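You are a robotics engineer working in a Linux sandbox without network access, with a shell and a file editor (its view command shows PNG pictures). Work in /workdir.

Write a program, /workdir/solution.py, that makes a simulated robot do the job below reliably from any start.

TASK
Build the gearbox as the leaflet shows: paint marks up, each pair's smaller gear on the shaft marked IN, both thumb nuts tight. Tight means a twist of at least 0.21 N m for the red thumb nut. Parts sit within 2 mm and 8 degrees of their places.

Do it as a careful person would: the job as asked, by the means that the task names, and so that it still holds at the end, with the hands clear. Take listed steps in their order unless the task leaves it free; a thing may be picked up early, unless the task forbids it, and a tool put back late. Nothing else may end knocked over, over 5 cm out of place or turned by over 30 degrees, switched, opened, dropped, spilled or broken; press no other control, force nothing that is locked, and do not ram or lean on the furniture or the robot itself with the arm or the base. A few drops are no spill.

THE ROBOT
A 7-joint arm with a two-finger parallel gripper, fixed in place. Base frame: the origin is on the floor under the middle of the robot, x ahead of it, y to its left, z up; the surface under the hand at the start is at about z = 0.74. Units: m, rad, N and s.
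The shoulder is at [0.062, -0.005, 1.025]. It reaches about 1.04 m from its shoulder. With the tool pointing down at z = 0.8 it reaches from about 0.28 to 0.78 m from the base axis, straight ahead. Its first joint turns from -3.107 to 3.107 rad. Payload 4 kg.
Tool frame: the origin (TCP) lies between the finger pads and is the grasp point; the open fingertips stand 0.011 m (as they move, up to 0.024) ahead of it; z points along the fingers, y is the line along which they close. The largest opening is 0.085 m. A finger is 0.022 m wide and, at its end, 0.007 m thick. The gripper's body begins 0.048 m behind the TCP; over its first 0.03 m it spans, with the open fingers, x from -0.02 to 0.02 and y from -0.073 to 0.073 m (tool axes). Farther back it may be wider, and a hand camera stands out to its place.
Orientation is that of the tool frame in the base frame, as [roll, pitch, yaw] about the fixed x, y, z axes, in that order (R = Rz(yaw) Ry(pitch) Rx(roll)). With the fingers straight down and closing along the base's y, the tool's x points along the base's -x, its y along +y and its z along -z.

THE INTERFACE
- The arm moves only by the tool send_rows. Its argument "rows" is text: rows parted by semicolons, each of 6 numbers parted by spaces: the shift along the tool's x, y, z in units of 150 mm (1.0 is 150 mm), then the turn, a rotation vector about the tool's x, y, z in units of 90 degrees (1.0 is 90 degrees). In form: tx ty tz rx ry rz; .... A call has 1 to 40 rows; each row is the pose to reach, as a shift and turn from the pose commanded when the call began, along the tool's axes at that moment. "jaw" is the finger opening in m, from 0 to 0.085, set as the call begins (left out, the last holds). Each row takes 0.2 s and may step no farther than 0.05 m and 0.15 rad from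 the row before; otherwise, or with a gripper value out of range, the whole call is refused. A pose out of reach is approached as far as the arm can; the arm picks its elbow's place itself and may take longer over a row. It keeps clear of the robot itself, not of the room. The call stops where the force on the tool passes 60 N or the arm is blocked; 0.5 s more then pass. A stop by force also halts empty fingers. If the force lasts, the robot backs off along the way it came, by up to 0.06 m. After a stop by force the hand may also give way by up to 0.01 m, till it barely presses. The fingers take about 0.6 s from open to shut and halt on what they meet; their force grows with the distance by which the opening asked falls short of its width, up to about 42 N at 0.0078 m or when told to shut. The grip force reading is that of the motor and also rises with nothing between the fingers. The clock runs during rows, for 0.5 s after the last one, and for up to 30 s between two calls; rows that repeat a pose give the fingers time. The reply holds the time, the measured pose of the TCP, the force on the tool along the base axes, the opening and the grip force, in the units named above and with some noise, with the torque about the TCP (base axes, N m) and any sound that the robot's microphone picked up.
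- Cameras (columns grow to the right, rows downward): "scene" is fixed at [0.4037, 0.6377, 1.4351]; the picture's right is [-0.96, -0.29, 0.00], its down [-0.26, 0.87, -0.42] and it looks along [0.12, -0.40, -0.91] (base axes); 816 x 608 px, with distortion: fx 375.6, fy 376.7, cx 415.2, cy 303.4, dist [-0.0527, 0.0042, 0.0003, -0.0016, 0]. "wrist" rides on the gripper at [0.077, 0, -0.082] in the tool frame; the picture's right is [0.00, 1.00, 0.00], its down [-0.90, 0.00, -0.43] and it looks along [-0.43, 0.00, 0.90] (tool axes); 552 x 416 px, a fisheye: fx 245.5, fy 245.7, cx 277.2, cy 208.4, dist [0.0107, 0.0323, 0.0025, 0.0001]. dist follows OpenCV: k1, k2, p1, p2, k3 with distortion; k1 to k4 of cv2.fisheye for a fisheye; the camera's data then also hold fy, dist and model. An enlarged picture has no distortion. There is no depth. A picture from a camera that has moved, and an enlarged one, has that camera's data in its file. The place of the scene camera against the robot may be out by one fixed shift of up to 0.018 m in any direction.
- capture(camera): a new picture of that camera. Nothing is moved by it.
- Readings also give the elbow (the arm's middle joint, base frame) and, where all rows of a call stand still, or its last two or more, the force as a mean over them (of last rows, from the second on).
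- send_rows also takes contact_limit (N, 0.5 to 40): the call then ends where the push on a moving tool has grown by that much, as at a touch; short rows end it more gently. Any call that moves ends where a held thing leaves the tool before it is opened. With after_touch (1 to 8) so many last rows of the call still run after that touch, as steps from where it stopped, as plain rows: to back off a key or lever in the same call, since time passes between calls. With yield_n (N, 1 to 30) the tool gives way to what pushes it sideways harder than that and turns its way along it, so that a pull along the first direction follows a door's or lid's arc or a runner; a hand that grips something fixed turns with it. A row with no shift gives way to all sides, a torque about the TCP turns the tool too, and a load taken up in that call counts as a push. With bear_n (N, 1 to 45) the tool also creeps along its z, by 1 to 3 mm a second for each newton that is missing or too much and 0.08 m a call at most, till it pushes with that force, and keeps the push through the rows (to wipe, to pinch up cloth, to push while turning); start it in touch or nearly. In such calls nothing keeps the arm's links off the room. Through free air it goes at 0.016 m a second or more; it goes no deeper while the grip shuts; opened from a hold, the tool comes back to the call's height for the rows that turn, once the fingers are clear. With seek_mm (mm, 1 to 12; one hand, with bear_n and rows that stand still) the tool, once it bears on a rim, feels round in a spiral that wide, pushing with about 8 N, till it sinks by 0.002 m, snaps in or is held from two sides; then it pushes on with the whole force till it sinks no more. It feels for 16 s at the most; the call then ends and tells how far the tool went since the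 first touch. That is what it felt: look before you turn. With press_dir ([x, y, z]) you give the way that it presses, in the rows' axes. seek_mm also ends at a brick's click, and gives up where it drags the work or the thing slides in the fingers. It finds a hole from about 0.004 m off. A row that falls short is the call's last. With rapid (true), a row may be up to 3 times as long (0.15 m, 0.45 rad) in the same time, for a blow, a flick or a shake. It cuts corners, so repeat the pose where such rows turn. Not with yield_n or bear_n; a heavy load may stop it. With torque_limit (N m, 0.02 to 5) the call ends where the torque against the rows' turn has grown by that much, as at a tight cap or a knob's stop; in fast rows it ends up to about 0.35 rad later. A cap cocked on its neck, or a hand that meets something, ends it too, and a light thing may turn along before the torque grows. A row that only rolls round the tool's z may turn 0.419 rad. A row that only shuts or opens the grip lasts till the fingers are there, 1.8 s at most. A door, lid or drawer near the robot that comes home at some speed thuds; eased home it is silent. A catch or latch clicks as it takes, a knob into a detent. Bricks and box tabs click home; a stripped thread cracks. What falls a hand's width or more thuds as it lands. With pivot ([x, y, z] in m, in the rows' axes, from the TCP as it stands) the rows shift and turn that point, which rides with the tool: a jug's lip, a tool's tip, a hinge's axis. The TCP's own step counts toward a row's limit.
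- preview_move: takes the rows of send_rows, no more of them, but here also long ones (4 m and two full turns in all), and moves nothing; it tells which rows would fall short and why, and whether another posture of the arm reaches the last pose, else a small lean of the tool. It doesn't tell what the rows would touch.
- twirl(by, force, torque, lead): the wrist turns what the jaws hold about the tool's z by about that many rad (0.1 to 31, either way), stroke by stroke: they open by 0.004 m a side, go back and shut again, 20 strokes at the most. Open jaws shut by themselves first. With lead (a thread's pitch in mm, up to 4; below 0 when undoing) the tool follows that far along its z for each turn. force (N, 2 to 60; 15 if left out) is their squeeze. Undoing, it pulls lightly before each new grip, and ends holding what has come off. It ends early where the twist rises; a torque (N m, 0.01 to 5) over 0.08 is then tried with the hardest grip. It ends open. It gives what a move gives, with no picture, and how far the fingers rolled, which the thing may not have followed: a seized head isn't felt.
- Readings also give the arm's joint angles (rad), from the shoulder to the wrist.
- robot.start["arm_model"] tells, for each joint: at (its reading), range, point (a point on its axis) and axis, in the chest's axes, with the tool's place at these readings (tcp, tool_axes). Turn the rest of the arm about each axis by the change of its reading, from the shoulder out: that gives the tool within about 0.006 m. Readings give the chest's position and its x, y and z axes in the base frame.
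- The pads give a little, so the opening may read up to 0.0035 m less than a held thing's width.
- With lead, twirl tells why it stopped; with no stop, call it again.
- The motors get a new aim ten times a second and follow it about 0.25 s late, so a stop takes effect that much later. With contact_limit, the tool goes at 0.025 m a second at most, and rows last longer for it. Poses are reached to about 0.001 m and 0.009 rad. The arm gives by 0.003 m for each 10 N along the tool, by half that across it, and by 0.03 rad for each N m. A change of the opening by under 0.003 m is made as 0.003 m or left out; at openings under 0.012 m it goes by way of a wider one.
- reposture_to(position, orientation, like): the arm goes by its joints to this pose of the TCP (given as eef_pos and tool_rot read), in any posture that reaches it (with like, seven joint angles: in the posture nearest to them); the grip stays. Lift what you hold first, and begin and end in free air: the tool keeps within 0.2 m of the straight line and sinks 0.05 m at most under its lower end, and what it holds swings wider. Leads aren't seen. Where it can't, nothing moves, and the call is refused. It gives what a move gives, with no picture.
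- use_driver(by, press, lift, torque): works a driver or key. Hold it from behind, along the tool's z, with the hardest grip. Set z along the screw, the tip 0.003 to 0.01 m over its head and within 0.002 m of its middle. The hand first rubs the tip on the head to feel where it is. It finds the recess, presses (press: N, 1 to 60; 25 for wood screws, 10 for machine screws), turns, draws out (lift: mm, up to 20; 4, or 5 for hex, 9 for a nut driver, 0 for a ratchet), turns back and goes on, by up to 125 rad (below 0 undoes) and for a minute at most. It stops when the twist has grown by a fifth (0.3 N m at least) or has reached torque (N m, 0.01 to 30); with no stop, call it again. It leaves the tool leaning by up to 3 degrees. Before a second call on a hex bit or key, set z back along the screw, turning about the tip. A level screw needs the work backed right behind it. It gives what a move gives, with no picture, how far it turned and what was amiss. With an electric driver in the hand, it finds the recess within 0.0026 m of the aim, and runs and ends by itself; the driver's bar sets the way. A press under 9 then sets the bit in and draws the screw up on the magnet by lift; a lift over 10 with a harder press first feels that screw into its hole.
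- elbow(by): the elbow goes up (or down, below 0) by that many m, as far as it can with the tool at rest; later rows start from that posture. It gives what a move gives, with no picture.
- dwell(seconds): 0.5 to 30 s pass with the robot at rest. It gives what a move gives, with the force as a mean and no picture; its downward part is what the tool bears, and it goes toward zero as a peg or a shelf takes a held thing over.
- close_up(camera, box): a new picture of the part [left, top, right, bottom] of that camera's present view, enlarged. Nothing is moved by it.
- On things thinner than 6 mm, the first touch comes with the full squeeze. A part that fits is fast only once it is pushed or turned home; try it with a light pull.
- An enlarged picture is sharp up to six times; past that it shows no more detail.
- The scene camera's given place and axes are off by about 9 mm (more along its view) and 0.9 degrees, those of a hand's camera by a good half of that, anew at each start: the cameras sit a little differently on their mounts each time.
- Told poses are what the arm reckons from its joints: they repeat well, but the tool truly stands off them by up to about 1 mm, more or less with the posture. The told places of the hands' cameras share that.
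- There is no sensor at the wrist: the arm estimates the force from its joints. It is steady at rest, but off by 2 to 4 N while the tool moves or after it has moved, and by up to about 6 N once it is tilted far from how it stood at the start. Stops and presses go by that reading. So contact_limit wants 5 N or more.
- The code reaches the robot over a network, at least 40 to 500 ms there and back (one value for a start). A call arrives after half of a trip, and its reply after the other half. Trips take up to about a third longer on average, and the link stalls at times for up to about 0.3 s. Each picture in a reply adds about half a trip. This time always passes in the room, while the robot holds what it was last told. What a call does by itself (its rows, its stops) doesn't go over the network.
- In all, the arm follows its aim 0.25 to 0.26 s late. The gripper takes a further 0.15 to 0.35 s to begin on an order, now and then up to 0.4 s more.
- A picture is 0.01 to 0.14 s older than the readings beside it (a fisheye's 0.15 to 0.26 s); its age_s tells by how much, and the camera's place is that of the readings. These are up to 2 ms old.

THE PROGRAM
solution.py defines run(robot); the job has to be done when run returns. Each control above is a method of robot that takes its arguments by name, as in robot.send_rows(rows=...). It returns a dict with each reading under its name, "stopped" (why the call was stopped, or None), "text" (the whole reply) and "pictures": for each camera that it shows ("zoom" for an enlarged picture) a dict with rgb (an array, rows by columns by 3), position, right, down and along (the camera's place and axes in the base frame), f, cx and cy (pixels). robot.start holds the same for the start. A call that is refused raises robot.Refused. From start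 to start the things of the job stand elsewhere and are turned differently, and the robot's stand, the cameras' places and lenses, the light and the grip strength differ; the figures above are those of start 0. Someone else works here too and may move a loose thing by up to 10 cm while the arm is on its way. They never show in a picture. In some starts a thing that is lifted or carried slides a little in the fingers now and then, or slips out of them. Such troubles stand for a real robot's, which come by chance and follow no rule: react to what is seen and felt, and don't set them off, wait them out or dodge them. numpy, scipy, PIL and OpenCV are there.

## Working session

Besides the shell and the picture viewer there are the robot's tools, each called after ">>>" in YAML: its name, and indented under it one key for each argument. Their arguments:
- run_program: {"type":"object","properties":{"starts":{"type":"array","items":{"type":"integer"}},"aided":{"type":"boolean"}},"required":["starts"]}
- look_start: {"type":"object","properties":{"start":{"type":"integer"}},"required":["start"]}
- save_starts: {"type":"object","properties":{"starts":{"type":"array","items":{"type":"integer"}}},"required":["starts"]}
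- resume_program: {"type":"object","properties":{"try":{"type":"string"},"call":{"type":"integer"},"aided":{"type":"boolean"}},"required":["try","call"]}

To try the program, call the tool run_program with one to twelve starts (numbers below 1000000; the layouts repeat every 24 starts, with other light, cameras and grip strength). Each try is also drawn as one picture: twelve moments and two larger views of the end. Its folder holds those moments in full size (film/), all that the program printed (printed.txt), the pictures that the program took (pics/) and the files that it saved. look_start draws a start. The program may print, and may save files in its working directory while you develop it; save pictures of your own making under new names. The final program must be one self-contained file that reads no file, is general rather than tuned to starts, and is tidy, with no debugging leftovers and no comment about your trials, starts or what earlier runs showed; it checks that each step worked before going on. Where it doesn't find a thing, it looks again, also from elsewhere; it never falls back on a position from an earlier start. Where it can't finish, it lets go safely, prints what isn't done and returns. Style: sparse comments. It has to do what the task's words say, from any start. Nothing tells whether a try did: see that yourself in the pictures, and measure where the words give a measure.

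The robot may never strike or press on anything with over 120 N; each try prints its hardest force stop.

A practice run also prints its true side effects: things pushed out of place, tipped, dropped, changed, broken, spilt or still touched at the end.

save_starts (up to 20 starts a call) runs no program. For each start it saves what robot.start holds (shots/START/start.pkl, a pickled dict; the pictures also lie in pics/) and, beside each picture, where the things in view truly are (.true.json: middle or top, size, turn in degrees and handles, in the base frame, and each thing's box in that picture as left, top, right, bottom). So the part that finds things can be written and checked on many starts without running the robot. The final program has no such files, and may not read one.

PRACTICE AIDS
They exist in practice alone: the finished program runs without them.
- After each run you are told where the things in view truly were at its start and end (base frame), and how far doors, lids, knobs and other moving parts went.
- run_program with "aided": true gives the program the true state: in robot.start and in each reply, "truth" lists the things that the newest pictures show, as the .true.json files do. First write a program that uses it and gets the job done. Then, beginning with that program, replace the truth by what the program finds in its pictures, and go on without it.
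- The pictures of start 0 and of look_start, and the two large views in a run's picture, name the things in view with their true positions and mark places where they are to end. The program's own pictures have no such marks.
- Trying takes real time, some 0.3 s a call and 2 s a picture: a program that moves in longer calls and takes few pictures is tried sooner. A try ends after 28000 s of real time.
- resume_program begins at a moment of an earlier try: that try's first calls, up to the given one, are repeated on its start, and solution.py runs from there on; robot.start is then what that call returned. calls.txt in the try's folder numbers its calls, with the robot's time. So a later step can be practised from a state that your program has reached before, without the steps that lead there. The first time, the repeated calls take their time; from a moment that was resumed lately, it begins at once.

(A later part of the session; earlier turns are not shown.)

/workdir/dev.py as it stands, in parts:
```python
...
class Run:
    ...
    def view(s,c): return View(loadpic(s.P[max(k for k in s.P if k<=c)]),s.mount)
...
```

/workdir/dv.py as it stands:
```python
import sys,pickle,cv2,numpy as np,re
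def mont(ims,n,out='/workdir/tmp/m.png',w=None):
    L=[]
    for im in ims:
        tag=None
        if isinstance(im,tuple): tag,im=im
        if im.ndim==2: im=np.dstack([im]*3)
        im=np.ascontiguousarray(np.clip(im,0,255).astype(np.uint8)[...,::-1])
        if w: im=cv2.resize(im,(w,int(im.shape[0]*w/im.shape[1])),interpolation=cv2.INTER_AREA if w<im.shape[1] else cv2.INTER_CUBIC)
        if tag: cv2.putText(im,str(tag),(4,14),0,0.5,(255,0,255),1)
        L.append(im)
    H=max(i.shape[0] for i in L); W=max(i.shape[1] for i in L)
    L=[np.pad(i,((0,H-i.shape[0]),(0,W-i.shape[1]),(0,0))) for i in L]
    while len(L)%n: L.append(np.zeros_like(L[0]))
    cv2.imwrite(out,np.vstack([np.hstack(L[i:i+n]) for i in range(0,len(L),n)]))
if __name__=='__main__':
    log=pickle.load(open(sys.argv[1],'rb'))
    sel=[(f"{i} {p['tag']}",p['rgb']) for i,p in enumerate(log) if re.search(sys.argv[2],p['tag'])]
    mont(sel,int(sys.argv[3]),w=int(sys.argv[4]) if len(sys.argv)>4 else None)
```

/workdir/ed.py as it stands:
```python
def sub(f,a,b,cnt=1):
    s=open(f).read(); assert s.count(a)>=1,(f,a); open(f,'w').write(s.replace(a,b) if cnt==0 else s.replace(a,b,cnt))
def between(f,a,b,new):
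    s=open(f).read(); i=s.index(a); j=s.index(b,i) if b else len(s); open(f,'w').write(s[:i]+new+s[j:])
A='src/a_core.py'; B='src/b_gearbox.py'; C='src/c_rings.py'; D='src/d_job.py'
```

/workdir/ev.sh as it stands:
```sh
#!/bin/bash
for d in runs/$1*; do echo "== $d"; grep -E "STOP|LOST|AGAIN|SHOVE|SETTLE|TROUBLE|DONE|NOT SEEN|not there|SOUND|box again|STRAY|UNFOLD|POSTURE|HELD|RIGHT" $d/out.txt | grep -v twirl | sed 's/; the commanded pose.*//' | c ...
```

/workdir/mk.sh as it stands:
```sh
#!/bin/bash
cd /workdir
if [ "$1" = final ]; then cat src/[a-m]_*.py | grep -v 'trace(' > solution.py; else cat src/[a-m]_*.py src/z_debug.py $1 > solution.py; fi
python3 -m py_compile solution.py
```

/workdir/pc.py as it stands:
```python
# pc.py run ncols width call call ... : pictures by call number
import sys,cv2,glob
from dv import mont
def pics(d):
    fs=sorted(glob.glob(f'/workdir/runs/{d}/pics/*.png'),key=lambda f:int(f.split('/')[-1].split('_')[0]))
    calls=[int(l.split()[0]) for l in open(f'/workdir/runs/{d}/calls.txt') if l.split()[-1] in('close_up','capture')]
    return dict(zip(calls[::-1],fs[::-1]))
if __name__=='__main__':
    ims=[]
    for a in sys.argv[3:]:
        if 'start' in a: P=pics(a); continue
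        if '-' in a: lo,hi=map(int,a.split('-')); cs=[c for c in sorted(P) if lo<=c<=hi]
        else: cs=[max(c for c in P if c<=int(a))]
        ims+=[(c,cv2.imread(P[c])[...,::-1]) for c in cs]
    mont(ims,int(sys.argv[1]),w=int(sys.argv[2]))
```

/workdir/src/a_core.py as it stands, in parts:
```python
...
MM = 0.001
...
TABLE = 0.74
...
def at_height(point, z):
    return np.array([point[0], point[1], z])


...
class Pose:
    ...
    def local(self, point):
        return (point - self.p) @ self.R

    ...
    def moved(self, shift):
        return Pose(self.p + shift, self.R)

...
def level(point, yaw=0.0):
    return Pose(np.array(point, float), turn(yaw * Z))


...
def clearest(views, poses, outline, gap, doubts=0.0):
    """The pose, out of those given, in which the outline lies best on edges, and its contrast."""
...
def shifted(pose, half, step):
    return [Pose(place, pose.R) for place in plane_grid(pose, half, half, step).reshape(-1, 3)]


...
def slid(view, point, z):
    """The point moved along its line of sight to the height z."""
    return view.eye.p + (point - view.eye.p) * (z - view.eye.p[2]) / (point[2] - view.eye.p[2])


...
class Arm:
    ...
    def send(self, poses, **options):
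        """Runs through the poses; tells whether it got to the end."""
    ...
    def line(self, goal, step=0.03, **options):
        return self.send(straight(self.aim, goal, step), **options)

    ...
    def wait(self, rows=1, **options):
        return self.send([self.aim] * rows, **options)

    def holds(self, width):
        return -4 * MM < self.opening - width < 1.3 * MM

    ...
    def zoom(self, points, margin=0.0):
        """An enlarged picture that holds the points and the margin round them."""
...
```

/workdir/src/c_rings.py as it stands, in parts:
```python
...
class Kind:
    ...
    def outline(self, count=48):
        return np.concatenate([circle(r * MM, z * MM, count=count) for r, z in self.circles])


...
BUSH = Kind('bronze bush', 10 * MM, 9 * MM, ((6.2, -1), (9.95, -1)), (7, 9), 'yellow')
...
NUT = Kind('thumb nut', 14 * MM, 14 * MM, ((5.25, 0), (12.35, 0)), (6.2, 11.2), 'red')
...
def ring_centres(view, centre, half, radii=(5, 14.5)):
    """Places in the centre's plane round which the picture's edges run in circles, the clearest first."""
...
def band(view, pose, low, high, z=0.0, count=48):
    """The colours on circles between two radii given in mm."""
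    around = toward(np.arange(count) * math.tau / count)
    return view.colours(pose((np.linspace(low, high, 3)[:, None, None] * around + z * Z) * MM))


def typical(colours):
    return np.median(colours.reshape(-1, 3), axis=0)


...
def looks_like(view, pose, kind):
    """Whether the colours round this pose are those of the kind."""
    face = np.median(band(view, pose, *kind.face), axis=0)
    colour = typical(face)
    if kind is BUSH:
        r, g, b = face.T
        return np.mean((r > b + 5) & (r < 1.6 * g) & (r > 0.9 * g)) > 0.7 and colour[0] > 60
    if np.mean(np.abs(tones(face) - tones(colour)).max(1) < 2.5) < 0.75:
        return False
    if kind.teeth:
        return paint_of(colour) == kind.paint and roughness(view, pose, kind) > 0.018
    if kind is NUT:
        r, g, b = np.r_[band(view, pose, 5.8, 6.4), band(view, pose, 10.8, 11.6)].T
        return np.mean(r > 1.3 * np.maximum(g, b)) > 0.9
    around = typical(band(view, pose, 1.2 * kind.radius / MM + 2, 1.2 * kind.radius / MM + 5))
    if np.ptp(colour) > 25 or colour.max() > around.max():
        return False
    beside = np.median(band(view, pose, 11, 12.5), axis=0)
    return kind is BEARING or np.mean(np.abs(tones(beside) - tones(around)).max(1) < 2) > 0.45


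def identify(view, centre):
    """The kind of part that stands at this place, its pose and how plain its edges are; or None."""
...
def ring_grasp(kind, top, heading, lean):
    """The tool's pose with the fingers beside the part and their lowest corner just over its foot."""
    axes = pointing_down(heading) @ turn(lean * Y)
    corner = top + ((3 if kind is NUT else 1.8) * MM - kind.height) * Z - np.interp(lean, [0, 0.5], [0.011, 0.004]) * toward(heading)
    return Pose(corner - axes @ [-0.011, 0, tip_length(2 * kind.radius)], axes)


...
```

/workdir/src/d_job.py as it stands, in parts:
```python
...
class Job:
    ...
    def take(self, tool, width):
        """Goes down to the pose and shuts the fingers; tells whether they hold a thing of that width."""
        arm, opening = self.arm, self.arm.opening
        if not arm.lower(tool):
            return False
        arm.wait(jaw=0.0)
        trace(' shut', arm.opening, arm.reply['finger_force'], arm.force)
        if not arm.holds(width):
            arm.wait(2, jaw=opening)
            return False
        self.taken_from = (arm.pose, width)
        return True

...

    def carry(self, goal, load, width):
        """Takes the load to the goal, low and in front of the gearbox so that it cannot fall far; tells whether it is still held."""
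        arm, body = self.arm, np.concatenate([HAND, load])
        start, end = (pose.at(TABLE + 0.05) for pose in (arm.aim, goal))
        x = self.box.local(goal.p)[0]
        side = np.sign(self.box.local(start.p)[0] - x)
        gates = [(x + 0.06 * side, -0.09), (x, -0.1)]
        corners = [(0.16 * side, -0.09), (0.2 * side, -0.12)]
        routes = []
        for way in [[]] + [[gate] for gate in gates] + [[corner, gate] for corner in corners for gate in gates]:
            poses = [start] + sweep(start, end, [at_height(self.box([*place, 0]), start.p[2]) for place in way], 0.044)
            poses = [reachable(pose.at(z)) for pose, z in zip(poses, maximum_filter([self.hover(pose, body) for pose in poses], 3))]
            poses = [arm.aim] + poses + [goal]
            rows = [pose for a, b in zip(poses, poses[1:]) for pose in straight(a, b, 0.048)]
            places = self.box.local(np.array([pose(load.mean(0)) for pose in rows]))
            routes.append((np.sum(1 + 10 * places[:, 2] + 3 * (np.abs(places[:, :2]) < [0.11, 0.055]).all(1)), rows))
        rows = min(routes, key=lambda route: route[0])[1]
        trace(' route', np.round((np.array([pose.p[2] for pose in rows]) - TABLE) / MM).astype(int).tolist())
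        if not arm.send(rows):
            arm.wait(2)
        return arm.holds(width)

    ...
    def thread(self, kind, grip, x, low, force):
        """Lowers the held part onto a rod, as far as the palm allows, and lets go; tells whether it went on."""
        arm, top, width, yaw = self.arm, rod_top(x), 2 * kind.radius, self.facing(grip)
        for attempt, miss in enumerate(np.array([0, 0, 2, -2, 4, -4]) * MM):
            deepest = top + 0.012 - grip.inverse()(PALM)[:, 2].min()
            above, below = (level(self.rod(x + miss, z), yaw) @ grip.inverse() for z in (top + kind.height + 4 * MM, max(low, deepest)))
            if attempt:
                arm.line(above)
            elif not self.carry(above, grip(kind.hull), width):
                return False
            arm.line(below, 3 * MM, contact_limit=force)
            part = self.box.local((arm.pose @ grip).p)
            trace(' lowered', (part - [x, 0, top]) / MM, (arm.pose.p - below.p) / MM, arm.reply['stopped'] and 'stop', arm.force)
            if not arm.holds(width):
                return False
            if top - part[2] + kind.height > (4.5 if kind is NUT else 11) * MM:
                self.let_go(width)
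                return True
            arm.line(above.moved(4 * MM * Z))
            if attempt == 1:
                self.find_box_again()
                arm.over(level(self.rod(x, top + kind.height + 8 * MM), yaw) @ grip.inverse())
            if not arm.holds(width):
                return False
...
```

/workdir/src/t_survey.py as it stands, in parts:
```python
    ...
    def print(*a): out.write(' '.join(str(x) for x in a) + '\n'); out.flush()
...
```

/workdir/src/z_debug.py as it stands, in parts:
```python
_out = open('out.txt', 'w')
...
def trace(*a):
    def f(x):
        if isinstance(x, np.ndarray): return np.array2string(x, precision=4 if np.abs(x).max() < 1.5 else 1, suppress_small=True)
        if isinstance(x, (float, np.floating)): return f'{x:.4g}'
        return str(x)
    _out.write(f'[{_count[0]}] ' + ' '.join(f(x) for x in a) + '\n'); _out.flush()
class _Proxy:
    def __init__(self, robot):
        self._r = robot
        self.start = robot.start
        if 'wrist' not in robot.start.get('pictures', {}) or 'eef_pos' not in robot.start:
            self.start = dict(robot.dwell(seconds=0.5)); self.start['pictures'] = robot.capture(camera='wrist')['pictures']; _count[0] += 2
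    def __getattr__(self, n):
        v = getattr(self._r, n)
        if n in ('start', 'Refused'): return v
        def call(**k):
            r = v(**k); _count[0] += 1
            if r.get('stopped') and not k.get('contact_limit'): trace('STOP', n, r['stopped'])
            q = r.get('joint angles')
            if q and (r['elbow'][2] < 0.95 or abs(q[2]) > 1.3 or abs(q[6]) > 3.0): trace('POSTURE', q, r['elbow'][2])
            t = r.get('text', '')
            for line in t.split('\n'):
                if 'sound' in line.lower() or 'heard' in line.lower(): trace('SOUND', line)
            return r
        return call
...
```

```bash
cd /workdir; ./ev.sh 022; tail -25 runs/022_start10/out.txt | cut -c1-200; tail -30 runs/022_start11/out.txt | cut -c1-220
```

```text
== runs/022_start10
[40] not there bronze bush [0.525 0.14  0.751]
[44] not there bronze bush [0.5713 0.1864 0.751 ]
[50] not there bronze bush [0.5715 0.184  0.751 ]
[54] not there bronze bush [0.5246 0.1382 0.751 ]
[74] not there bronze bush [0.5712 0.184  0.751 ]
[78] not there bronze bush [0.5248 0.1382 0.751 ]
[80] TROUBLE no bronze bush was found
== runs/022_start11
[112] LOST large yellow gear [0.5591 0.2818 0.8913] 0.0367
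[165] TROUBLE no large yellow gear was found
== runs/022_start8
[14] UNFOLD [1.23, 0.756, 1.009, 1.405, -0.33, 1.293, -1.501]
[337] DONE
== runs/022_start9
[138] UNFOLD [0.202, 0.138, -1.025, 2.234, 0.213, 0.644, -0.211]
[201] not there black spacer [ 0.9513 -0.1297  0.754 ]
[215] UNFOLD [1.162, 1.08, 1.042, 1.319, -0.316, 0.93, -1.206]
[279]  HELD [-0.2391  0.0233  0.5591] [0. 0. 0.] 0.5833
[290]  box again [-0.4128 -0.6807  0.    ] 0.00794 0.6986 0.743
[292]  HELD [-0.2134 -0.1268  0.5855] [0. 0. 0.] 0.75
[296]  HELD [-0.2832 -0.0005  0.3247] [0. 0. 0.] 0.6562
[361] DONE
[38] seen large red gear [0.3281 0.7145 0.754 ] 0.8239 True
[38] seen large blue gear [0.2641 0.613  0.754 ] 0.7869 True
[38] seen large yellow gear [0.3021 0.4736 0.754 ] 0.8212 True
[38] seen small green gear [0.2521 0.4111 0.754 ] 0.7308 False
[38] seen small red gear [0.0976 0.4391 0.754 ] 0.8265 True
[38] seen small blue gear [0.1776 0.4631 0.754 ] 0.7691 True
[38] seen white gear [0.3606 0.5321 0.754 ] 0.7567 True
[38] seen black spacer [0.5687 0.0984 0.754 ] 0.7018 False
[38] seen ball bearing [0.6847 0.2014 0.754 ] 0.6067 False
[38] seen ball bearing [0.7127 0.1689 0.754 ] 0.6078 False
[38] seen thumb nut [0.8415 0.0354 0.756 ] 0.9401 True
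[38] seen ball bearing [0.6104 0.0541 0.754 ] 0.9248 True
[38] seen bronze bush [0.5713 0.1864 0.751 ] 0.9464 True
[38] seen bronze bush [0.525 0.14  0.751] 0.9548 True
[38] seen black spacer [0.6934 0.0631 0.754 ] 0.7232 False
[38] seen ball bearing [0.6269 0.1496 0.754 ] 0.8212 True
[38] seen thumb nut [0.6549 0.0102 0.756 ] 0.9694 True
[38] plate [0.6987 0.1849 0.764 ] 0.9883
[40] not there bronze bush [0.525 0.14  0.751]
[44] not there bronze bush [0.5713 0.1864 0.751 ]
[50] not there bronze bush [0.5715 0.184  0.751 ]
[54] not there bronze bush [0.5246 0.1382 0.751 ]
[74] not there bronze bush [0.5712 0.184  0.751 ]
[78] not there bronze bush [0.5248 0.1382 0.751 ]
[80] TROUBLE no bronze bush was found
[69]  down [-0.5686 -0.2145 -0.3074] None [0.7 1.8 0.3]
[70]  shut 0.0281 36.6 [ 0.5  1.4 -0.1]
[70]  route [54, 54, 54, 54, 54, 76, 76, 76, 96, 96, 96, 96, 132, 168, 168, 168, 161]
[72]  lowered [  0.3   0.  -48.7] [ 0.1689 -0.242   0.6989] None [ 1.  -2.7  0.1]
[75]  seat small red gear [0.  0.6 1.5] 0.9145 [145.4  32.6  30.1]
[77] grasp large red gear [0.4316 0.578  0.754 ] 0.8273 -15 0.18 0.0666
[79]  fit [0.4324 0.5785 0.7518] [-0.0371  0.0251 -0.    ] 0.8958
[81]  down [ 0.238   0.4551 -0.4419] None [-0.2 -0.1 -0.5]
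[82]  shut 0.0569 36.2 [ 0.1 -0.3 -0.8]
[82]  route [52, 52, 53, 53, 53, 63, 63, 69, 69, 94, 94, 99, 99, 132, 166, 166, 166, 166, 159]
[84]  lowered [  0.3   0.  -42.8] [ 0.2297 -0.2128 -0.5618] None [ 0.7 -0.1 -0.6]
[87]  seat large red gear [0.0482 0.5636 1.    ] 0.8391 [157.7  37.2  34.9]
[91] grasp small yellow gear [0.2446 0.5149 0.754 ] 0.111 50 0 0.0414
[93]  fit [0.245  0.5153 0.7565] [0.0237 0.0206 0.    ] 0.6979
[95]  down [-0.2117  0.1666  0.5726] None [-0.1 -0.4  0. ]
[96]  shut 0.0316 37.2 [ 0.2 -0.4  0.1]
[96]  route [54, 54, 54, 54, 75, 96, 96, 96, 132, 168, 168, 168, 161]
[98]  lowered [  0.3   0.  -48.4] [ 0.2265 -0.1459  0.8989] None [0.7 1.  0. ]
[101]  seat small yellow gear [0.  0.  0.5] 0.843 [160.8 132.5  33.8]
[105] grasp large yellow gear [0.3729 0.4051 0.754 ] 0.2038 80 0 0.063
[107]  fit [0.3731 0.4052 0.7568] [ 0.0123 -0.0158 -0.    ] 0.5972
[109]  down [ 0.1474  0.2494 -0.1955] None [-0.2  0.6  0.7]
[110]  shut 0.0534 36.2 [-0.7  0.   0.4]
[110]  route [51, 74, 96, 96, 96, 130, 165, 165, 165, 165, 158]
[112]  lowered [ 0.6 -7.2  9.4] [-4.8 -5.2 55.3] stop [-3.8 -3.3  2.1]
[112] LOST large yellow gear [0.5591 0.2818 0.8913] 0.0367
[115]  seat large yellow gear [ 0.   0.6 -4. ] 0.3635 [93.4 29.3 29.2]
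[117]  seat large yellow gear [ 0.3 -0.3 -2.5] 0.3535 [81.  32.1 31.6]
[119]  seat large yellow gear [ 0.2784 -0.4924 -0.    ] 0.311 [128.5  21.5  20.8]
[165] TROUBLE no large yellow gear was found
```

```bash
cd /workdir; python3 pc.py 4 380 022_start10 40 44 022_start11 107 115 117 119 121 123; sed -n 105,116p runs/022_start11/calls.txt; grep -E "^\[(2[6-9][0-9]|30[0-9])\]" runs/022_start9/out.txt | cut -c1-200
```

```text
105 212.1 s close_up
106 217.1 s send_rows
107 217.3 s close_up
108 218.3 s send_rows
109 220.0 s send_rows
110 221.8 s send_rows
111 224.8 s send_rows
112 226.5 s send_rows
113 227.9 s send_rows
114 232.9 s send_rows
115 233.1 s close_up
116 236.5 s send_rows
[260]  lowered [-0.4493 -0.0745 -1.1534] [-0.3907  0.2917  0.3412] None [2.  2.4 0.3]
[263]  seat ball bearing [-0.   0.   5.5] 0.9086 [22.6 21.1 21. ]
[265]  pressed -0.1083 [-4.6 -2.5 17.4] 0.0187 None
[268]  seat ball bearing [0.0482 0.5636 1.    ] 0.9194 [19.1 18.3 17.8]
[270] grasp thumb nut [ 0.7976 -0.1334  0.756 ] 0.4301 -30 0.15 0.037
[272]  fit [ 0.7978 -0.133   0.7601] [-0.0169 -0.0387 -0.0001] 0.8333
[274]  down [-0.398   0.0134 -0.141 ] None [ 0.5  1.5 -0.9]
[275]  shut 0.0281 42.9 [ 0.6  1.5 -0.9]
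[275]  route [57, 57, 57, 57, 57, 57, 78, 99, 99, 99, 100, 135, 171, 171, 171, 163]
[277]  lowered [ 0.5  0.8 13.6] [ 1.   0.1 13.1] stop [-0.2  0.1 -0.5]
[279]  HELD [-0.2391  0.0233  0.5591] [0. 0. 0.] 0.5833
[281]  lowered [-0.5  0.3  9.7] [-0.2  0.5  9.2] stop [-0.1  0.1  0.3]
[290]  box again [-0.4128 -0.6807  0.    ] 0.00794 0.6986 0.743
[292]  HELD [-0.2134 -0.1268  0.5855] [0. 0. 0.] 0.75
[294]  lowered [ 1.1  0.2 13.6] [-0.5  0.7 13.1] stop [-0.3  0.5 -0.4]
[296]  HELD [-0.2832 -0.0005  0.3247] [0. 0. 0.] 0.6562
[298]  lowered [-0.6  0.5  8.9] [ 1.4 -0.6  8.4] stop [ 0.6  1.5 -0.7]
[301]  seat thumb nut [-0.6  0.   7.5] 0.6256 [63.5  7.6  5.5]
[304]  twirl 0 14.49 [ 0.3442  0.6254 -0.5283] -1.831
[307]  seat thumb nut [-0.6  0.   4.5] 0.6893 [67.8  8.3  6.2]
```

View /workdir/tmp/m.png

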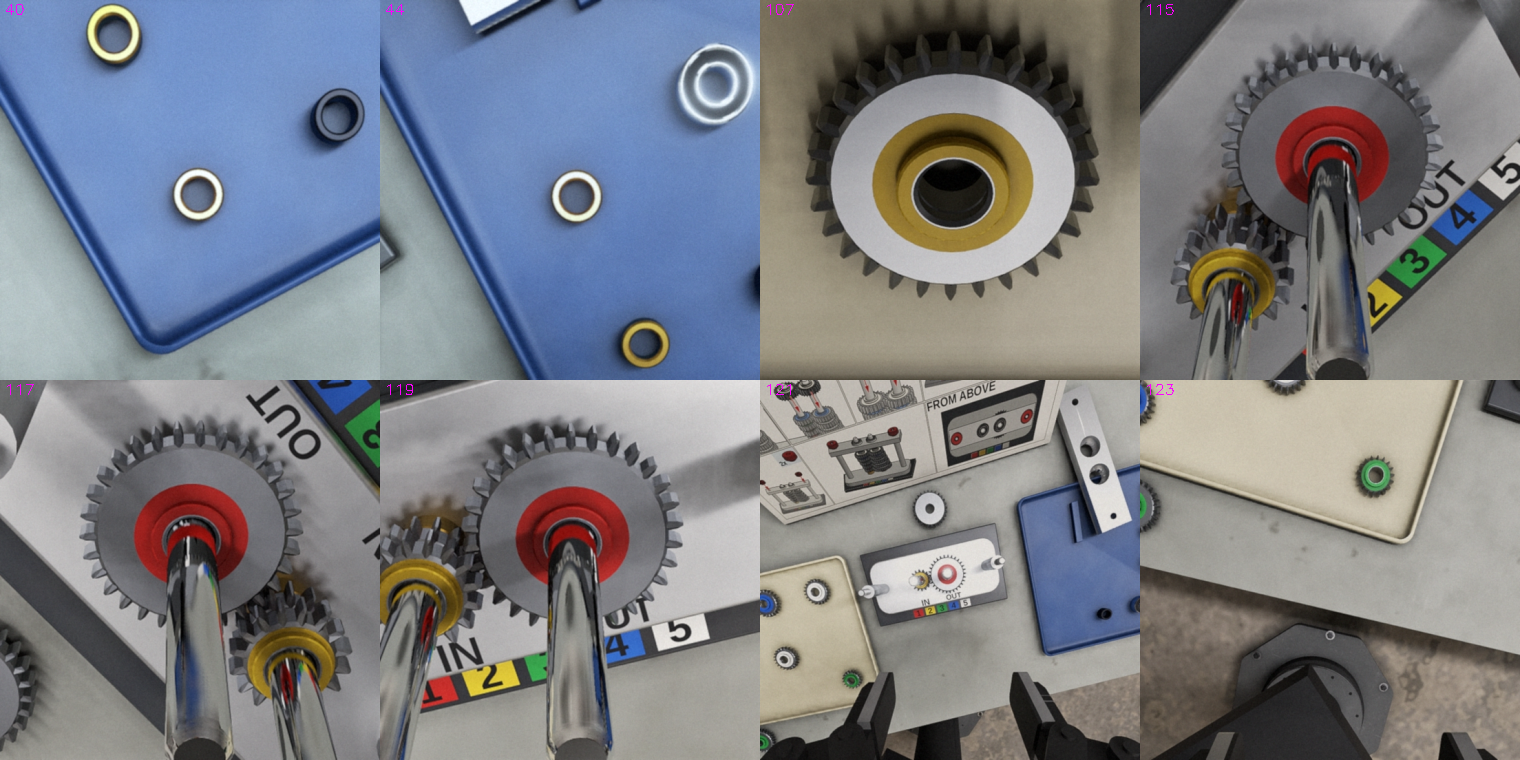

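```bash
cd /workdir; cat > src/t_x.py <<'EOF'

def _run(robot):
    job = Job(robot); arm = job.arm
    trace(arm.reply['text'])
    r = robot.capture(camera='wrist')
    trace([(t['name'], t['centre'], t['tilt']) for t in r.get('truth', []) if 'large yellow' in t['name']])
    arm.zoom(arm.pose([0,0,0.02]), 0.04)
    robot.close_up(camera='scene', box=[300, 200, 460, 340])
EOF
./mk.sh src/t_x.py; grep mount runs/022_start11/out.txt
```

```text
[17] mount [-0.0042 -0.0009 -0.0076  0.011   0.0028  0.0009] [0.5506 0.3016 0.752 ] -47.86 0.002373 0.4156 6
```

>>> resume_program:
  try: "022_start11"
  call: 111
  aided: true

```text
start 11: the program ran to its end; ended at 227 s after 5 calls; force stops 0; side effects: gb yellow1 is still touched; picture: runs/023_start11/film.png
truly, at the start (base frame, m): gearbox end plate middle [0.551, 0.302, 0.806], turned -48.0 degrees; bronze bush middle [0.597, 0.067, 0.748], turned -45.0 degrees; bronze bush middle [0.672, 0.142, 0.748], turned 150.0 degrees; small red marked gear middle [0.2, 0.43, 0.75], turned -50.0 degrees; large red marked gear middle [0.432, 0.579, 0.746], turned -111.0 degrees; small yellow marked gear middle [0.244, 0.516, 0.75], turned -31.0 degrees; large yellow marked gear middle [0.373, 0.406, 0.75], turned -48.0 degrees; small green marked gear middle [0.32, 0.345, 0.75], turned -48.0 degrees; large green marked gear middle [0.113, 0.444, 0.746], turned 92.0 degrees; small blue marked gear middle [0.168, 0.512, 0.75], turned 106.0 degrees; large blue marked gear middle [0.373, 0.527, 0.75], turned -48.0 degrees; white marked gear middle [0.298, 0.463, 0.75], turned 45.0 degrees; white marked gear middle [0.434, 0.46, 0.75], turned -48.0 degrees; black spacer middle [0.64, 0.025, 0.75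], turned -45.0 degrees; black spacer middle [0.779, 0.047, 0.75], turned 43.0 degrees; bearing plate middle [0.803, 0.183, 0.758], turned -127.0 degrees
truly, at the end (base frame, m): gearbox end plate middle [0.551, 0.302, 0.806], turned -48.0 degrees; small red marked gear middle [0.537, 0.317, 0.779], turned -143.0 degrees; large red marked gear middle [0.564, 0.287, 0.779], turned 159.0 degrees; small yellow marked gear middle [0.537, 0.317, 0.791], turned -8.0 degrees; large yellow marked gear middle [0.564, 0.288, 0.881], turned -48.0 degrees; small green marked gear middle [0.32, 0.345, 0.75], turned -48.0 degrees; large green marked gear middle [0.113, 0.444, 0.746], turned 92.0 degrees; small blue marked gear middle [0.168, 0.512, 0.75], turned 106.0 degrees; large blue marked gear middle [0.373, 0.527, 0.75], turned -48.0 degrees; white marked gear middle [0.298, 0.463, 0.75], turned 45.0 degrees; white marked gear middle [0.434, 0.46, 0.75], turned -48.0 degrees; black spacer middle [0.64, 0.025, 0.75], turned -45.0 degrees; black spacer middle [0.779, 0.047, 0.75], turned 43.0 degrees; bearing plate middle [0.803, 0.183, 0.758], turned -127.0 degrees; small ball bearing middle [0.682, -0.017, 0.75], turned -45.0 degrees; small ball bearing middle [0.869, -0.081, 0.746], turned 11.0 degrees
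```

```bash
cd /workdir; cat runs/023_start11/out.txt | cut -c1-400; ls runs/023_start11/pics runs/022_start11/; python3 - <<'EOF'
import cv2,glob
from dv import mont
fs=sorted(glob.glob('/workdir/runs/023_start11/pics/*.png'))[-3:]
mont([cv2.imread(f)[...,::-1] for f in fs],3,w=500)
EOF
```

```text
[2] time: 226.0
eef_pos: [0.5642, 0.2873, 0.8979]
tool_rot: [-3.138, -0.002, 2.305]
contact_force: [1.4, 1.5, -0.9]
mean force: [1.4, 1.42, -0.99]
moment: [-0.34, 0.29, 0.08]
opening: 0.0534
finger_force: 36.5
joint angles: [0.318, 0.806, -0.405, 1.19, 0.307, 1.21, 1.585]
elbow: [0.349, 0.0888, 1.3179]
chest position: [-0.0001, 0.0, 1.0249]
chest axes: [[1.0, 0.0, 0.0], [0.0, 1.0, 0.0], [0.0, 0.0, 1.0]]
[3] [('large yellow marked gear', [0.564, 0.288, 0.881], 0)]
runs/022_start11/:
calls.txt
film
film.png
out.txt
pics
printed.txt
solution.py

runs/023_start11/pics:
141_wrist.json
141_wrist.png
142_wrist.json
142_wrist.png
143_zoom.json
143_zoom.png
144_zoom.json
144_zoom.png
```

View /workdir/tmp/m.png

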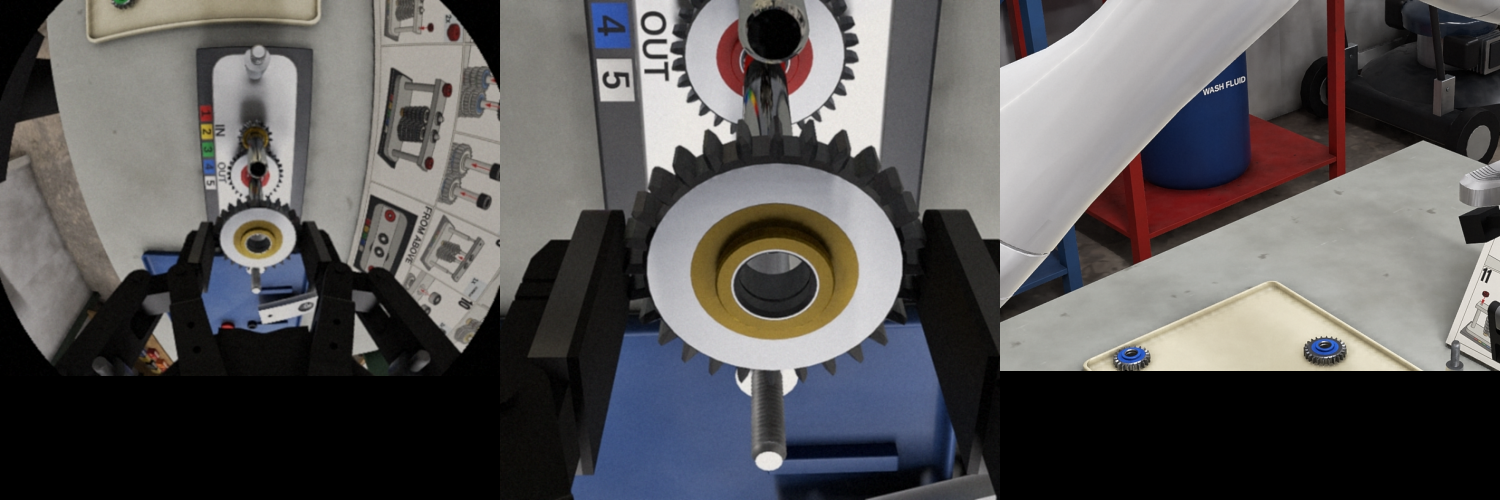

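```bash
cd /workdir; cat > src/t_x.py <<'EOF'

def _run(robot):
    job = Job(robot); arm = job.arm
    trace(robot._r.start['text'])
    trace(arm.reply['text'])
    r = robot.capture(camera='wrist')
    trace([(t['name'], t['centre'], t['tilt']) for t in r.get('truth', []) if 'large yellow' in t['name']])
EOF
./mk.sh src/t_x.py
```

```text
(no output)
```

>>> resume_program:
  try: "022_start11"
  call: 112
  aided: true

```text
start 11: the program ran to its end; ended at 232 s after 3 calls; force stops 0; side effects: gb yellow1 is still touched; picture: runs/024_start11/film.png
truly, at the start (base frame, m): gearbox end plate middle [0.551, 0.302, 0.806], turned -48.0 degrees; bronze bush middle [0.597, 0.067, 0.748], turned -45.0 degrees; bronze bush middle [0.672, 0.142, 0.748], turned 150.0 degrees; small red marked gear middle [0.2, 0.43, 0.75], turned -50.0 degrees; large red marked gear middle [0.432, 0.579, 0.746], turned -111.0 degrees; small yellow marked gear middle [0.244, 0.516, 0.75], turned -31.0 degrees; large yellow marked gear middle [0.373, 0.406, 0.75], turned -48.0 degrees; small green marked gear middle [0.32, 0.345, 0.75], turned -48.0 degrees; large green marked gear middle [0.113, 0.444, 0.746], turned 92.0 degrees; small blue marked gear middle [0.168, 0.512, 0.75], turned 106.0 degrees; large blue marked gear middle [0.373, 0.527, 0.75], turned -48.0 degrees; white marked gear middle [0.298, 0.463, 0.75], turned 45.0 degrees; white marked gear middle [0.434, 0.46, 0.75], turned -48.0 degrees; black spacer middle [0.64, 0.025, 0.75], turned -45.0 degrees; black spacer middle [0.779, 0.047, 0.75], turned 43.0 degrees; bearing plate middle [0.803, 0.183, 0.758], turned -127.0 degrees
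truly, at the end (base frame, m): gearbox end plate middle [0.551, 0.302, 0.806], turned -48.0 degrees; small red marked gear middle [0.537, 0.317, 0.779], turned -143.0 degrees; large red marked gear middle [0.564, 0.287, 0.779], turned 159.0 degrees; small yellow marked gear middle [0.537, 0.317, 0.791], turned -8.0 degrees; large yellow marked gear middle [0.564, 0.288, 0.82], turned -48.0 degrees; small green marked gear middle [0.32, 0.345, 0.75], turned -48.0 degrees; large green marked gear middle [0.113, 0.444, 0.746], turned 92.0 degrees; small blue marked gear middle [0.168, 0.512, 0.75], turned 106.0 degrees; large blue marked gear middle [0.373, 0.527, 0.75], turned -48.0 degrees; white marked gear middle [0.298, 0.463, 0.75], turned 45.0 degrees; white marked gear middle [0.434, 0.46, 0.75], turned -48.0 degrees; black spacer middle [0.64, 0.025, 0.75], turned -45.0 degrees; black spacer middle [0.779, 0.047, 0.75], turned 43.0 degrees; bearing plate middle [0.803, 0.183, 0.758], turned -127.0 degrees; small ball bearing middle [0.682, -0.017, 0.75], turned -45.0 degrees; small ball bearing middle [0.869, -0.081, 0.746], turned 11.0 degrees
```

```bash
cd /workdir; cat runs/024_start11/out.txt | cut -c1-400
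```

```text
[2] time: 229.7
eef_pos: [0.5641, 0.287, 0.8358]
tool_rot: [-3.138, -0.002, 2.305]
contact_force: [0.9, 1.3, -0.4]
moment: [-0.26, 0.14, 0.19]
opening: 0.0534
finger_force: 36.8
joint angles: [0.321, 0.876, -0.387, 1.265, 0.335, 1.068, 1.56]
elbow: [0.367, 0.0958, 1.2959]
joints allow a turn about the tool's z of: [5.411, -1.92]
chest position: [-0.0001, 0.0, 1.0249]
chest axes: [[1.0, 0.0, 0.0], [0.0, 1.0, 0.0], [0.0, 0.0, 1.0]]
[2] time: 230.9
eef_pos: [0.5641, 0.287, 0.8361]
tool_rot: [-3.138, -0.002, 2.305]
contact_force: [0.9, 1.2, -0.4]
mean force: [0.88, 1.32, -0.39]
moment: [-0.25, 0.14, 0.19]
opening: 0.0534
finger_force: 36.5
joint angles: [0.321, 0.874, -0.387, 1.265, 0.335, 1.068, 1.562]
elbow: [0.367, 0.0958, 1.2959]
chest position: [-0.0001, 0.0, 1.0249]
chest axes: [[1.0, 0.0, 0.0], [0.0, 1.0, 0.0], [0.0, 0.0, 1.0]]
[3] [('large yellow marked gear', [0.564, 0.288, 0.82], 0)]
```

```bash
cd /workdir; cat > /tmp/e.py <<'EOF'
from ed import *
sub(C,"np.interp(lean, [0, 0.5], [0.011, 0.004])","np.interp(lean, [0, 0.5, 1.1], [11, 3, -3]) * MM")
sub(D,"        arm.wait(jaw=0.0)\n","        arm.wait(jaw=width - 10 * MM)\n")
sub(D,'''        """Takes the load to the goal, low and in front of the gearbox so that it cannot fall far; tells whether it is still held."""''',
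'''        """Takes the load to the goal, low and in front of the gearbox so that it cannot fall far; tells whether it is still held."""''')
sub(D,"def carry(self, goal, load, width):","def carry(self, goal, load, width, then=()):")
sub(D,"        if not arm.send(rows):\n","        if not arm.send(rows + list(then)):\n")
between(D,"            if attempt:\n                arm.line(above)","            part = self.box.local((arm.pose @ grip).p)",'''            entered = above.moved(-8 * MM * Z)
            if attempt:
                arm.line(above)
            elif not self.carry(above, grip(kind.hull), width, [above, entered]):
                return False
            trace(' entered', (arm.pose.p - entered.p) / MM, arm.force)
            HOOK(self, kind, entered)
            if attempt or arm.pose.p[2] < entered.p[2] + 2 * MM:
                arm.line(below, 4 * MM, contact_limit=force)
''')
sub(D,"HOOK(self, kind, entered)","trace(*HOOK(self, kind, entered))")
sub(D,"(4.5 if kind is NUT else 11)","(3.5 if kind is NUT else 11)")
sub(D,"arm.reply['stopped'] and 'stop'","(arm.reply['stopped'] or '')[:50]",0)
sub('src/z_debug.py',"class _Proxy","def HOOK(*a): return ()\nclass _Proxy")
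sub('src/z_debug.py',"    _out.write(","    if a: _out.write(")
# glare on the bush
sub(C,"""        return np.mean((r > b + 5) & (r < 1.6 * g) & (r > 0.9 * g)) > 0.7 and colour[0] > 60""",
"""        return np.mean((r > b + 5) & (r < 1.6 * g) & (r > 0.9 * g) | (r > 225)) > 0.7 and colour[0] > 60""")
EOF
PYTHONPATH=. python3 /tmp/e.py
cat > src/t_x.py <<'EOF'

_n=[0]
def HOOK(job, kind, entered):
    arm = job.arm; _n[0]+=1
    if kind is NUT: return ()
    mode = _n[0]//2 % 2
    if mode: arm.wait(jaw=0.0)
    for k in range(6):
        ok = arm.send([entered.moved((j%2)*1.5*MM*-Z) for j in range(40)])
        if not ok or not arm.holds(2*kind.radius):
            o=arm.opening; st=arm.reply['stopped']; off=(arm.pose.p-entered.p)/MM; f=arm.force
            arm.wait(2)
            r=arm.robot.capture(camera='wrist')
            return ('EVENT', kind.name, 'shut' if mode else 'limited', k, st, o, arm.opening, off, f, [(t['centre'], t['tilt']) for t in r.get('truth', []) if kind.name.split()[0] in t['name'] and kind.name.split()[1] in t['name']])
    return ()
EOF
./mk.sh src/t_x.py
python3 - <<'EOF'
from dev import *
r=Run('022_start10')
for c,p in ((40,[0.525,0.14,0.751]),(44,[0.5713,0.1864,0.751])):
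    v=r.view(c)
    for ce in ring_centres(v,at_height(p,TABLE+.014),.05)[:2]:
        f=identify(v,ce); print(c,ce,f and (f[0].name,f[2]))
        pose,s=clearest([v],shifted(level(slid(v,ce,.751)),2*MM,MM/2),BUSH.outline(24),.6*MM); print(s,typical(band(v,pose,7,9)),typical(band(v,pose,6.3,6.6)),typical(band(v,pose,9.5,9.8)))
EOF
```

```text
40 [0.525  0.1385 0.754 ] ('bronze bush', np.float32(0.92263794))
0.92263794 [239.2451 244.3765 231.5361] [102.5913  97.1953  92.3374] [113.3613 121.3564 130.5654]
40 [0.5665 0.097  0.754 ] None
0.82177943 [16.21   28.7764 51.5625] [35.5488 43.3525 56.7637] [53.0664 64.7939 87.3184]
44 [0.5708 0.1844 0.754 ] ('bronze bush', np.float32(0.93463326))
0.93463326 [225.6943 230.9805 220.3398] [91.0625 75.9551 62.1299] [110.9785 107.5889  99.4629]
44 [0.5233 0.1379 0.754 ] None
0.9531166 [167.4756 142.5     71.0801] [71.2026 66.2539 43.7656] [88.2734 81.8828 54.7129]
```

>>> run_program:
  starts: [11,28]
  aided: true

```text
start 11: the program ran to its end; ended at 1880 s after 438 calls; force stops 0; side effects: none; picture: runs/025_start11/film.png
truly, at the start (base frame, m): gearbox end plate middle [0.551, 0.302, 0.806], turned -48.0 degrees; bronze bush middle [0.597, 0.067, 0.748], turned -45.0 degrees; bronze bush middle [0.672, 0.142, 0.748], turned 150.0 degrees; small red marked gear middle [0.2, 0.43, 0.75], turned -50.0 degrees; large red marked gear middle [0.432, 0.579, 0.746], turned -111.0 degrees; small yellow marked gear middle [0.244, 0.516, 0.75], turned -31.0 degrees; large yellow marked gear middle [0.373, 0.406, 0.75], turned -48.0 degrees; small green marked gear middle [0.32, 0.345, 0.75], turned -48.0 degrees; large green marked gear middle [0.113, 0.444, 0.746], turned 92.0 degrees; small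 blue marked gear middle [0.168, 0.512, 0.75], turned 106.0 degrees; large blue marked gear middle [0.373, 0.527, 0.75], turned -48.0 degrees; white marked gear middle [0.298, 0.463, 0.75], turned 45.0 degrees; white marked gear middle [0.434, 0.46, 0.75], turned -48.0 degrees; black spacer middle [0.64, 0.025, 0.75], turned -45.0 degrees; black spacer middle [0.779, 0.047, 0.75], turned 43.0 degrees; bearing plate middle [0.803, 0.183, 0.758], turned -127.0 degrees
truly, at the end (base frame, m): gearbox end plate middle [0.551, 0.302, 0.806], turned -48.0 degrees; small red marked gear middle [0.537, 0.317, 0.779], turned -144.0 degrees; large red marked gear middle [0.564, 0.288, 0.779], turned 159.0 degrees; small yellow marked gear middle [0.537, 0.317, 0.791], turned 3.0 degrees; large yellow marked gear middle [0.564, 0.287, 0.791], turned -17.0 degrees; small green marked gear middle [0.537, 0.317, 0.803], turned -44.0 degrees; large green marked gear middle [0.564, 0.287, 0.803], turned -30.0 degrees; small blue marked gear middle [0.537, 0.317, 0.815], turned 105.0 degrees; large blue marked gear middle [0.564, 0.288, 0.815], turned -46.0 degrees; white marked gear middle [0.538, 0.317, 0.827], turned 40.0 degrees; white marked gear middle [0.564, 0.287, 0.827], turned -47.0 degrees; bearing plate middle [0.551, 0.302, 0.852], turned -48.0 degrees; small ball bearing middle [0.564, 0.287, 0.857], turned -61.0 degrees; small ball bearing middle [0.537, 0.317, 0.857], turned -22.0 degrees; red thumb nut middle [0.606, 0.241, 0.865], turned -74.0 degrees; red thumb nut middle [0.495, 0.363, 0.865], turned -36.0 degrees

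start 28: the program ran to its end; ended at 1027 s after 301 calls; force stops 0; side effects: none; picture: runs/025_start28/film.png
truly, at the start (base frame, m): gearbox end plate middle [0.613, 0.303, 0.806], turned -47.0 degrees; bronze bush middle [0.668, 0.067, 0.748], turned -45.0 degrees; bronze bush middle [0.787, 0.014, 0.748], turned -154.0 degrees; small red marked gear middle [0.347, 0.37, 0.75], turned -151.0 degrees; large red marked gear middle [0.502, 0.611, 0.746], turned -84.0 degrees; small yellow marked gear middle [0.206, 0.409, 0.746], turned -123.0 degrees; large yellow marked gear middle [0.445, 0.403, 0.75], turned -45.0 degrees; small green marked gear middle [0.396, 0.34, 0.75], turned -45.0 degrees; large green marked gear middle [0.318, 0.53, 0.75], turned -45.0 degrees; small blue marked gear middle [0.286, 0.419, 0.75], turned -90.0 degrees; large blue marked gear middle [0.418, 0.55, 0.75], turned 87.0 degrees; white marked gear middle [0.274, 0.336, 0.746], turned -71.0 degrees; white marked gear middle [0.517, 0.438, 0.75], turned -134.0 degrees; black spacer middle [0.711, 0.025, 0.75], turned -45.0 degrees; black spacer middle [0.783, 0.086, 0.75], turned 89.0 degrees; bearing plate middle [0.841, 0.113, 0.758], turned -45.0 degrees
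truly, at the end (base frame, m): gearbox end plate middle [0.613, 0.303, 0.806], turned -47.0 degrees; bronze bush middle [0.6, 0.317, 0.768], turned -69.0 degrees; small red marked gear middle [0.599, 0.318, 0.779], turned -104.0 degrees; large red marked gear middle [0.626, 0.289, 0.779], turned -27.0 degrees; small yellow marked gear middle [0.599, 0.318, 0.791], turned -79.0 degrees; large yellow marked gear middle [0.626, 0.289, 0.791], turned -48.0 degrees; small green marked gear middle [0.6, 0.318, 0.803], turned -65.0 degrees; large green marked gear middle [0.627, 0.289, 0.803], turned -42.0 degrees; small blue marked gear middle [0.6, 0.318, 0.815], turned 170.0 degrees; large blue marked gear middle [0.627, 0.288, 0.815], turned 123.0 degrees; white marked gear middle [0.274, 0.336, 0.746], turned -71.0 degrees; white marked gear middle [0.6, 0.318, 0.827], turned -134.0 degrees; black spacer middle [0.711, 0.025, 0.75], turned -45.0 degrees; black spacer middle [0.783, 0.086, 0.75], turned 89.0 degrees; bearing plate middle [0.841, 0.113, 0.758], turned -45.0 degrees; small ball bearing middle [0.753, -0.017, 0.75], turned -45.0 degrees
Not done: no white gear was found
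```

```bash
cd /workdir; for d in runs/025*; do grep -E "EVENT|LOST|STOP|AGAIN|HELD|not there|TROUBLE" $d/out.txt | cut -c1-330; grep entered $d/out.txt | cut -c1-70 | head -8; done
```

```text
[390] STOP twirl the twist at the wrist rose to the torque asked for
[396] STOP twirl the twist at the wrist rose to the torque asked for
[428] STOP twirl the twist at the wrist rose to the torque asked for
[434] STOP twirl the twist at the wrist rose to the torque asked for
[47]  entered [ 0.0649  0.1357 -0.7992] [-1.3 -0.2 -0.4]
[65]  entered [ 0.2075  0.111  -0.2269] [-0.3 -0.9 -0.4]
[84]  entered [ 0.203  -0.6622 -0.3186] [ 0.8  1.9 -0.9]
[103]  entered [-0.3557  0.2608  0.7497] [ 1.4 -0.8 -2.1]
[123]  entered [ 0.3101 -1.1893 -0.6416] [1.6 0.2 0.2]
[143]  entered [-0.0786 -0.2225 -0.0117] [ 1.2  0.1 -0.1]
[162]  entered [-0.2389 -0.2827  0.637 ] [ 0.  -0.3 -0.9]
[181]  entered [-0.3453 -0.096   0.2877] [ 2.2 -0.6 -1.4]
[54] LOST bronze bush [0.5997 0.3182 0.8355] 0.012
[228] not there white gear [0.2746 0.3367 0.754 ]
[300] TROUBLE no white gear was found
[47]  entered [ 0.3742 -0.01   -1.1203] [ 0.1 -0.7 -0.3]
[65]  entered [-0.6906 -0.6929  0.9803] [ 0.2  0.  -0.7]
[84]  entered [-0.5417 -0.1574  0.4538] [-0.8  0.2  0.4]
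[103]  entered [-0.6476  0.0613 -1.135 ] [-0.1  0.  -0.2]
[121]  entered [-0.2108  0.2618  1.3546] [-2.5 -1.8  1.7]
[139]  entered [-0.3034 -0.2574 -0.8416] [-0.9  1.9 -2.1]
[158]  entered [-0.7405 -0.3308 -0.2453] [-2.6 -0.2  0.8]
[179]  entered [-0.4262 -0.0401 -0.6768] [-0.5  1.7  0.1]
```

```bash
cd /workdir; grep -n "white" runs/025_start28/out.txt | cut -c1-150; python3 pc.py 4 380 025_start28 20-26 226-232
```

```text
10:[39] seen white gear [0.2746 0.3367 0.754 ] 0.6825 True
12:[39] seen white gear [0.5181 0.4382 0.754 ] 0.6344 True
105:[228] not there white gear [0.2746 0.3367 0.754 ]
107:[235] grasp white gear [0.5171 0.4382 0.754 ] 0.2328 90 0 0.0522
114:[252]  seat white gear [0.3059 0.2577 1.5   ] 0.7614 [192.2 195.5 196.9]
115:[300] TROUBLE no white gear was found
```

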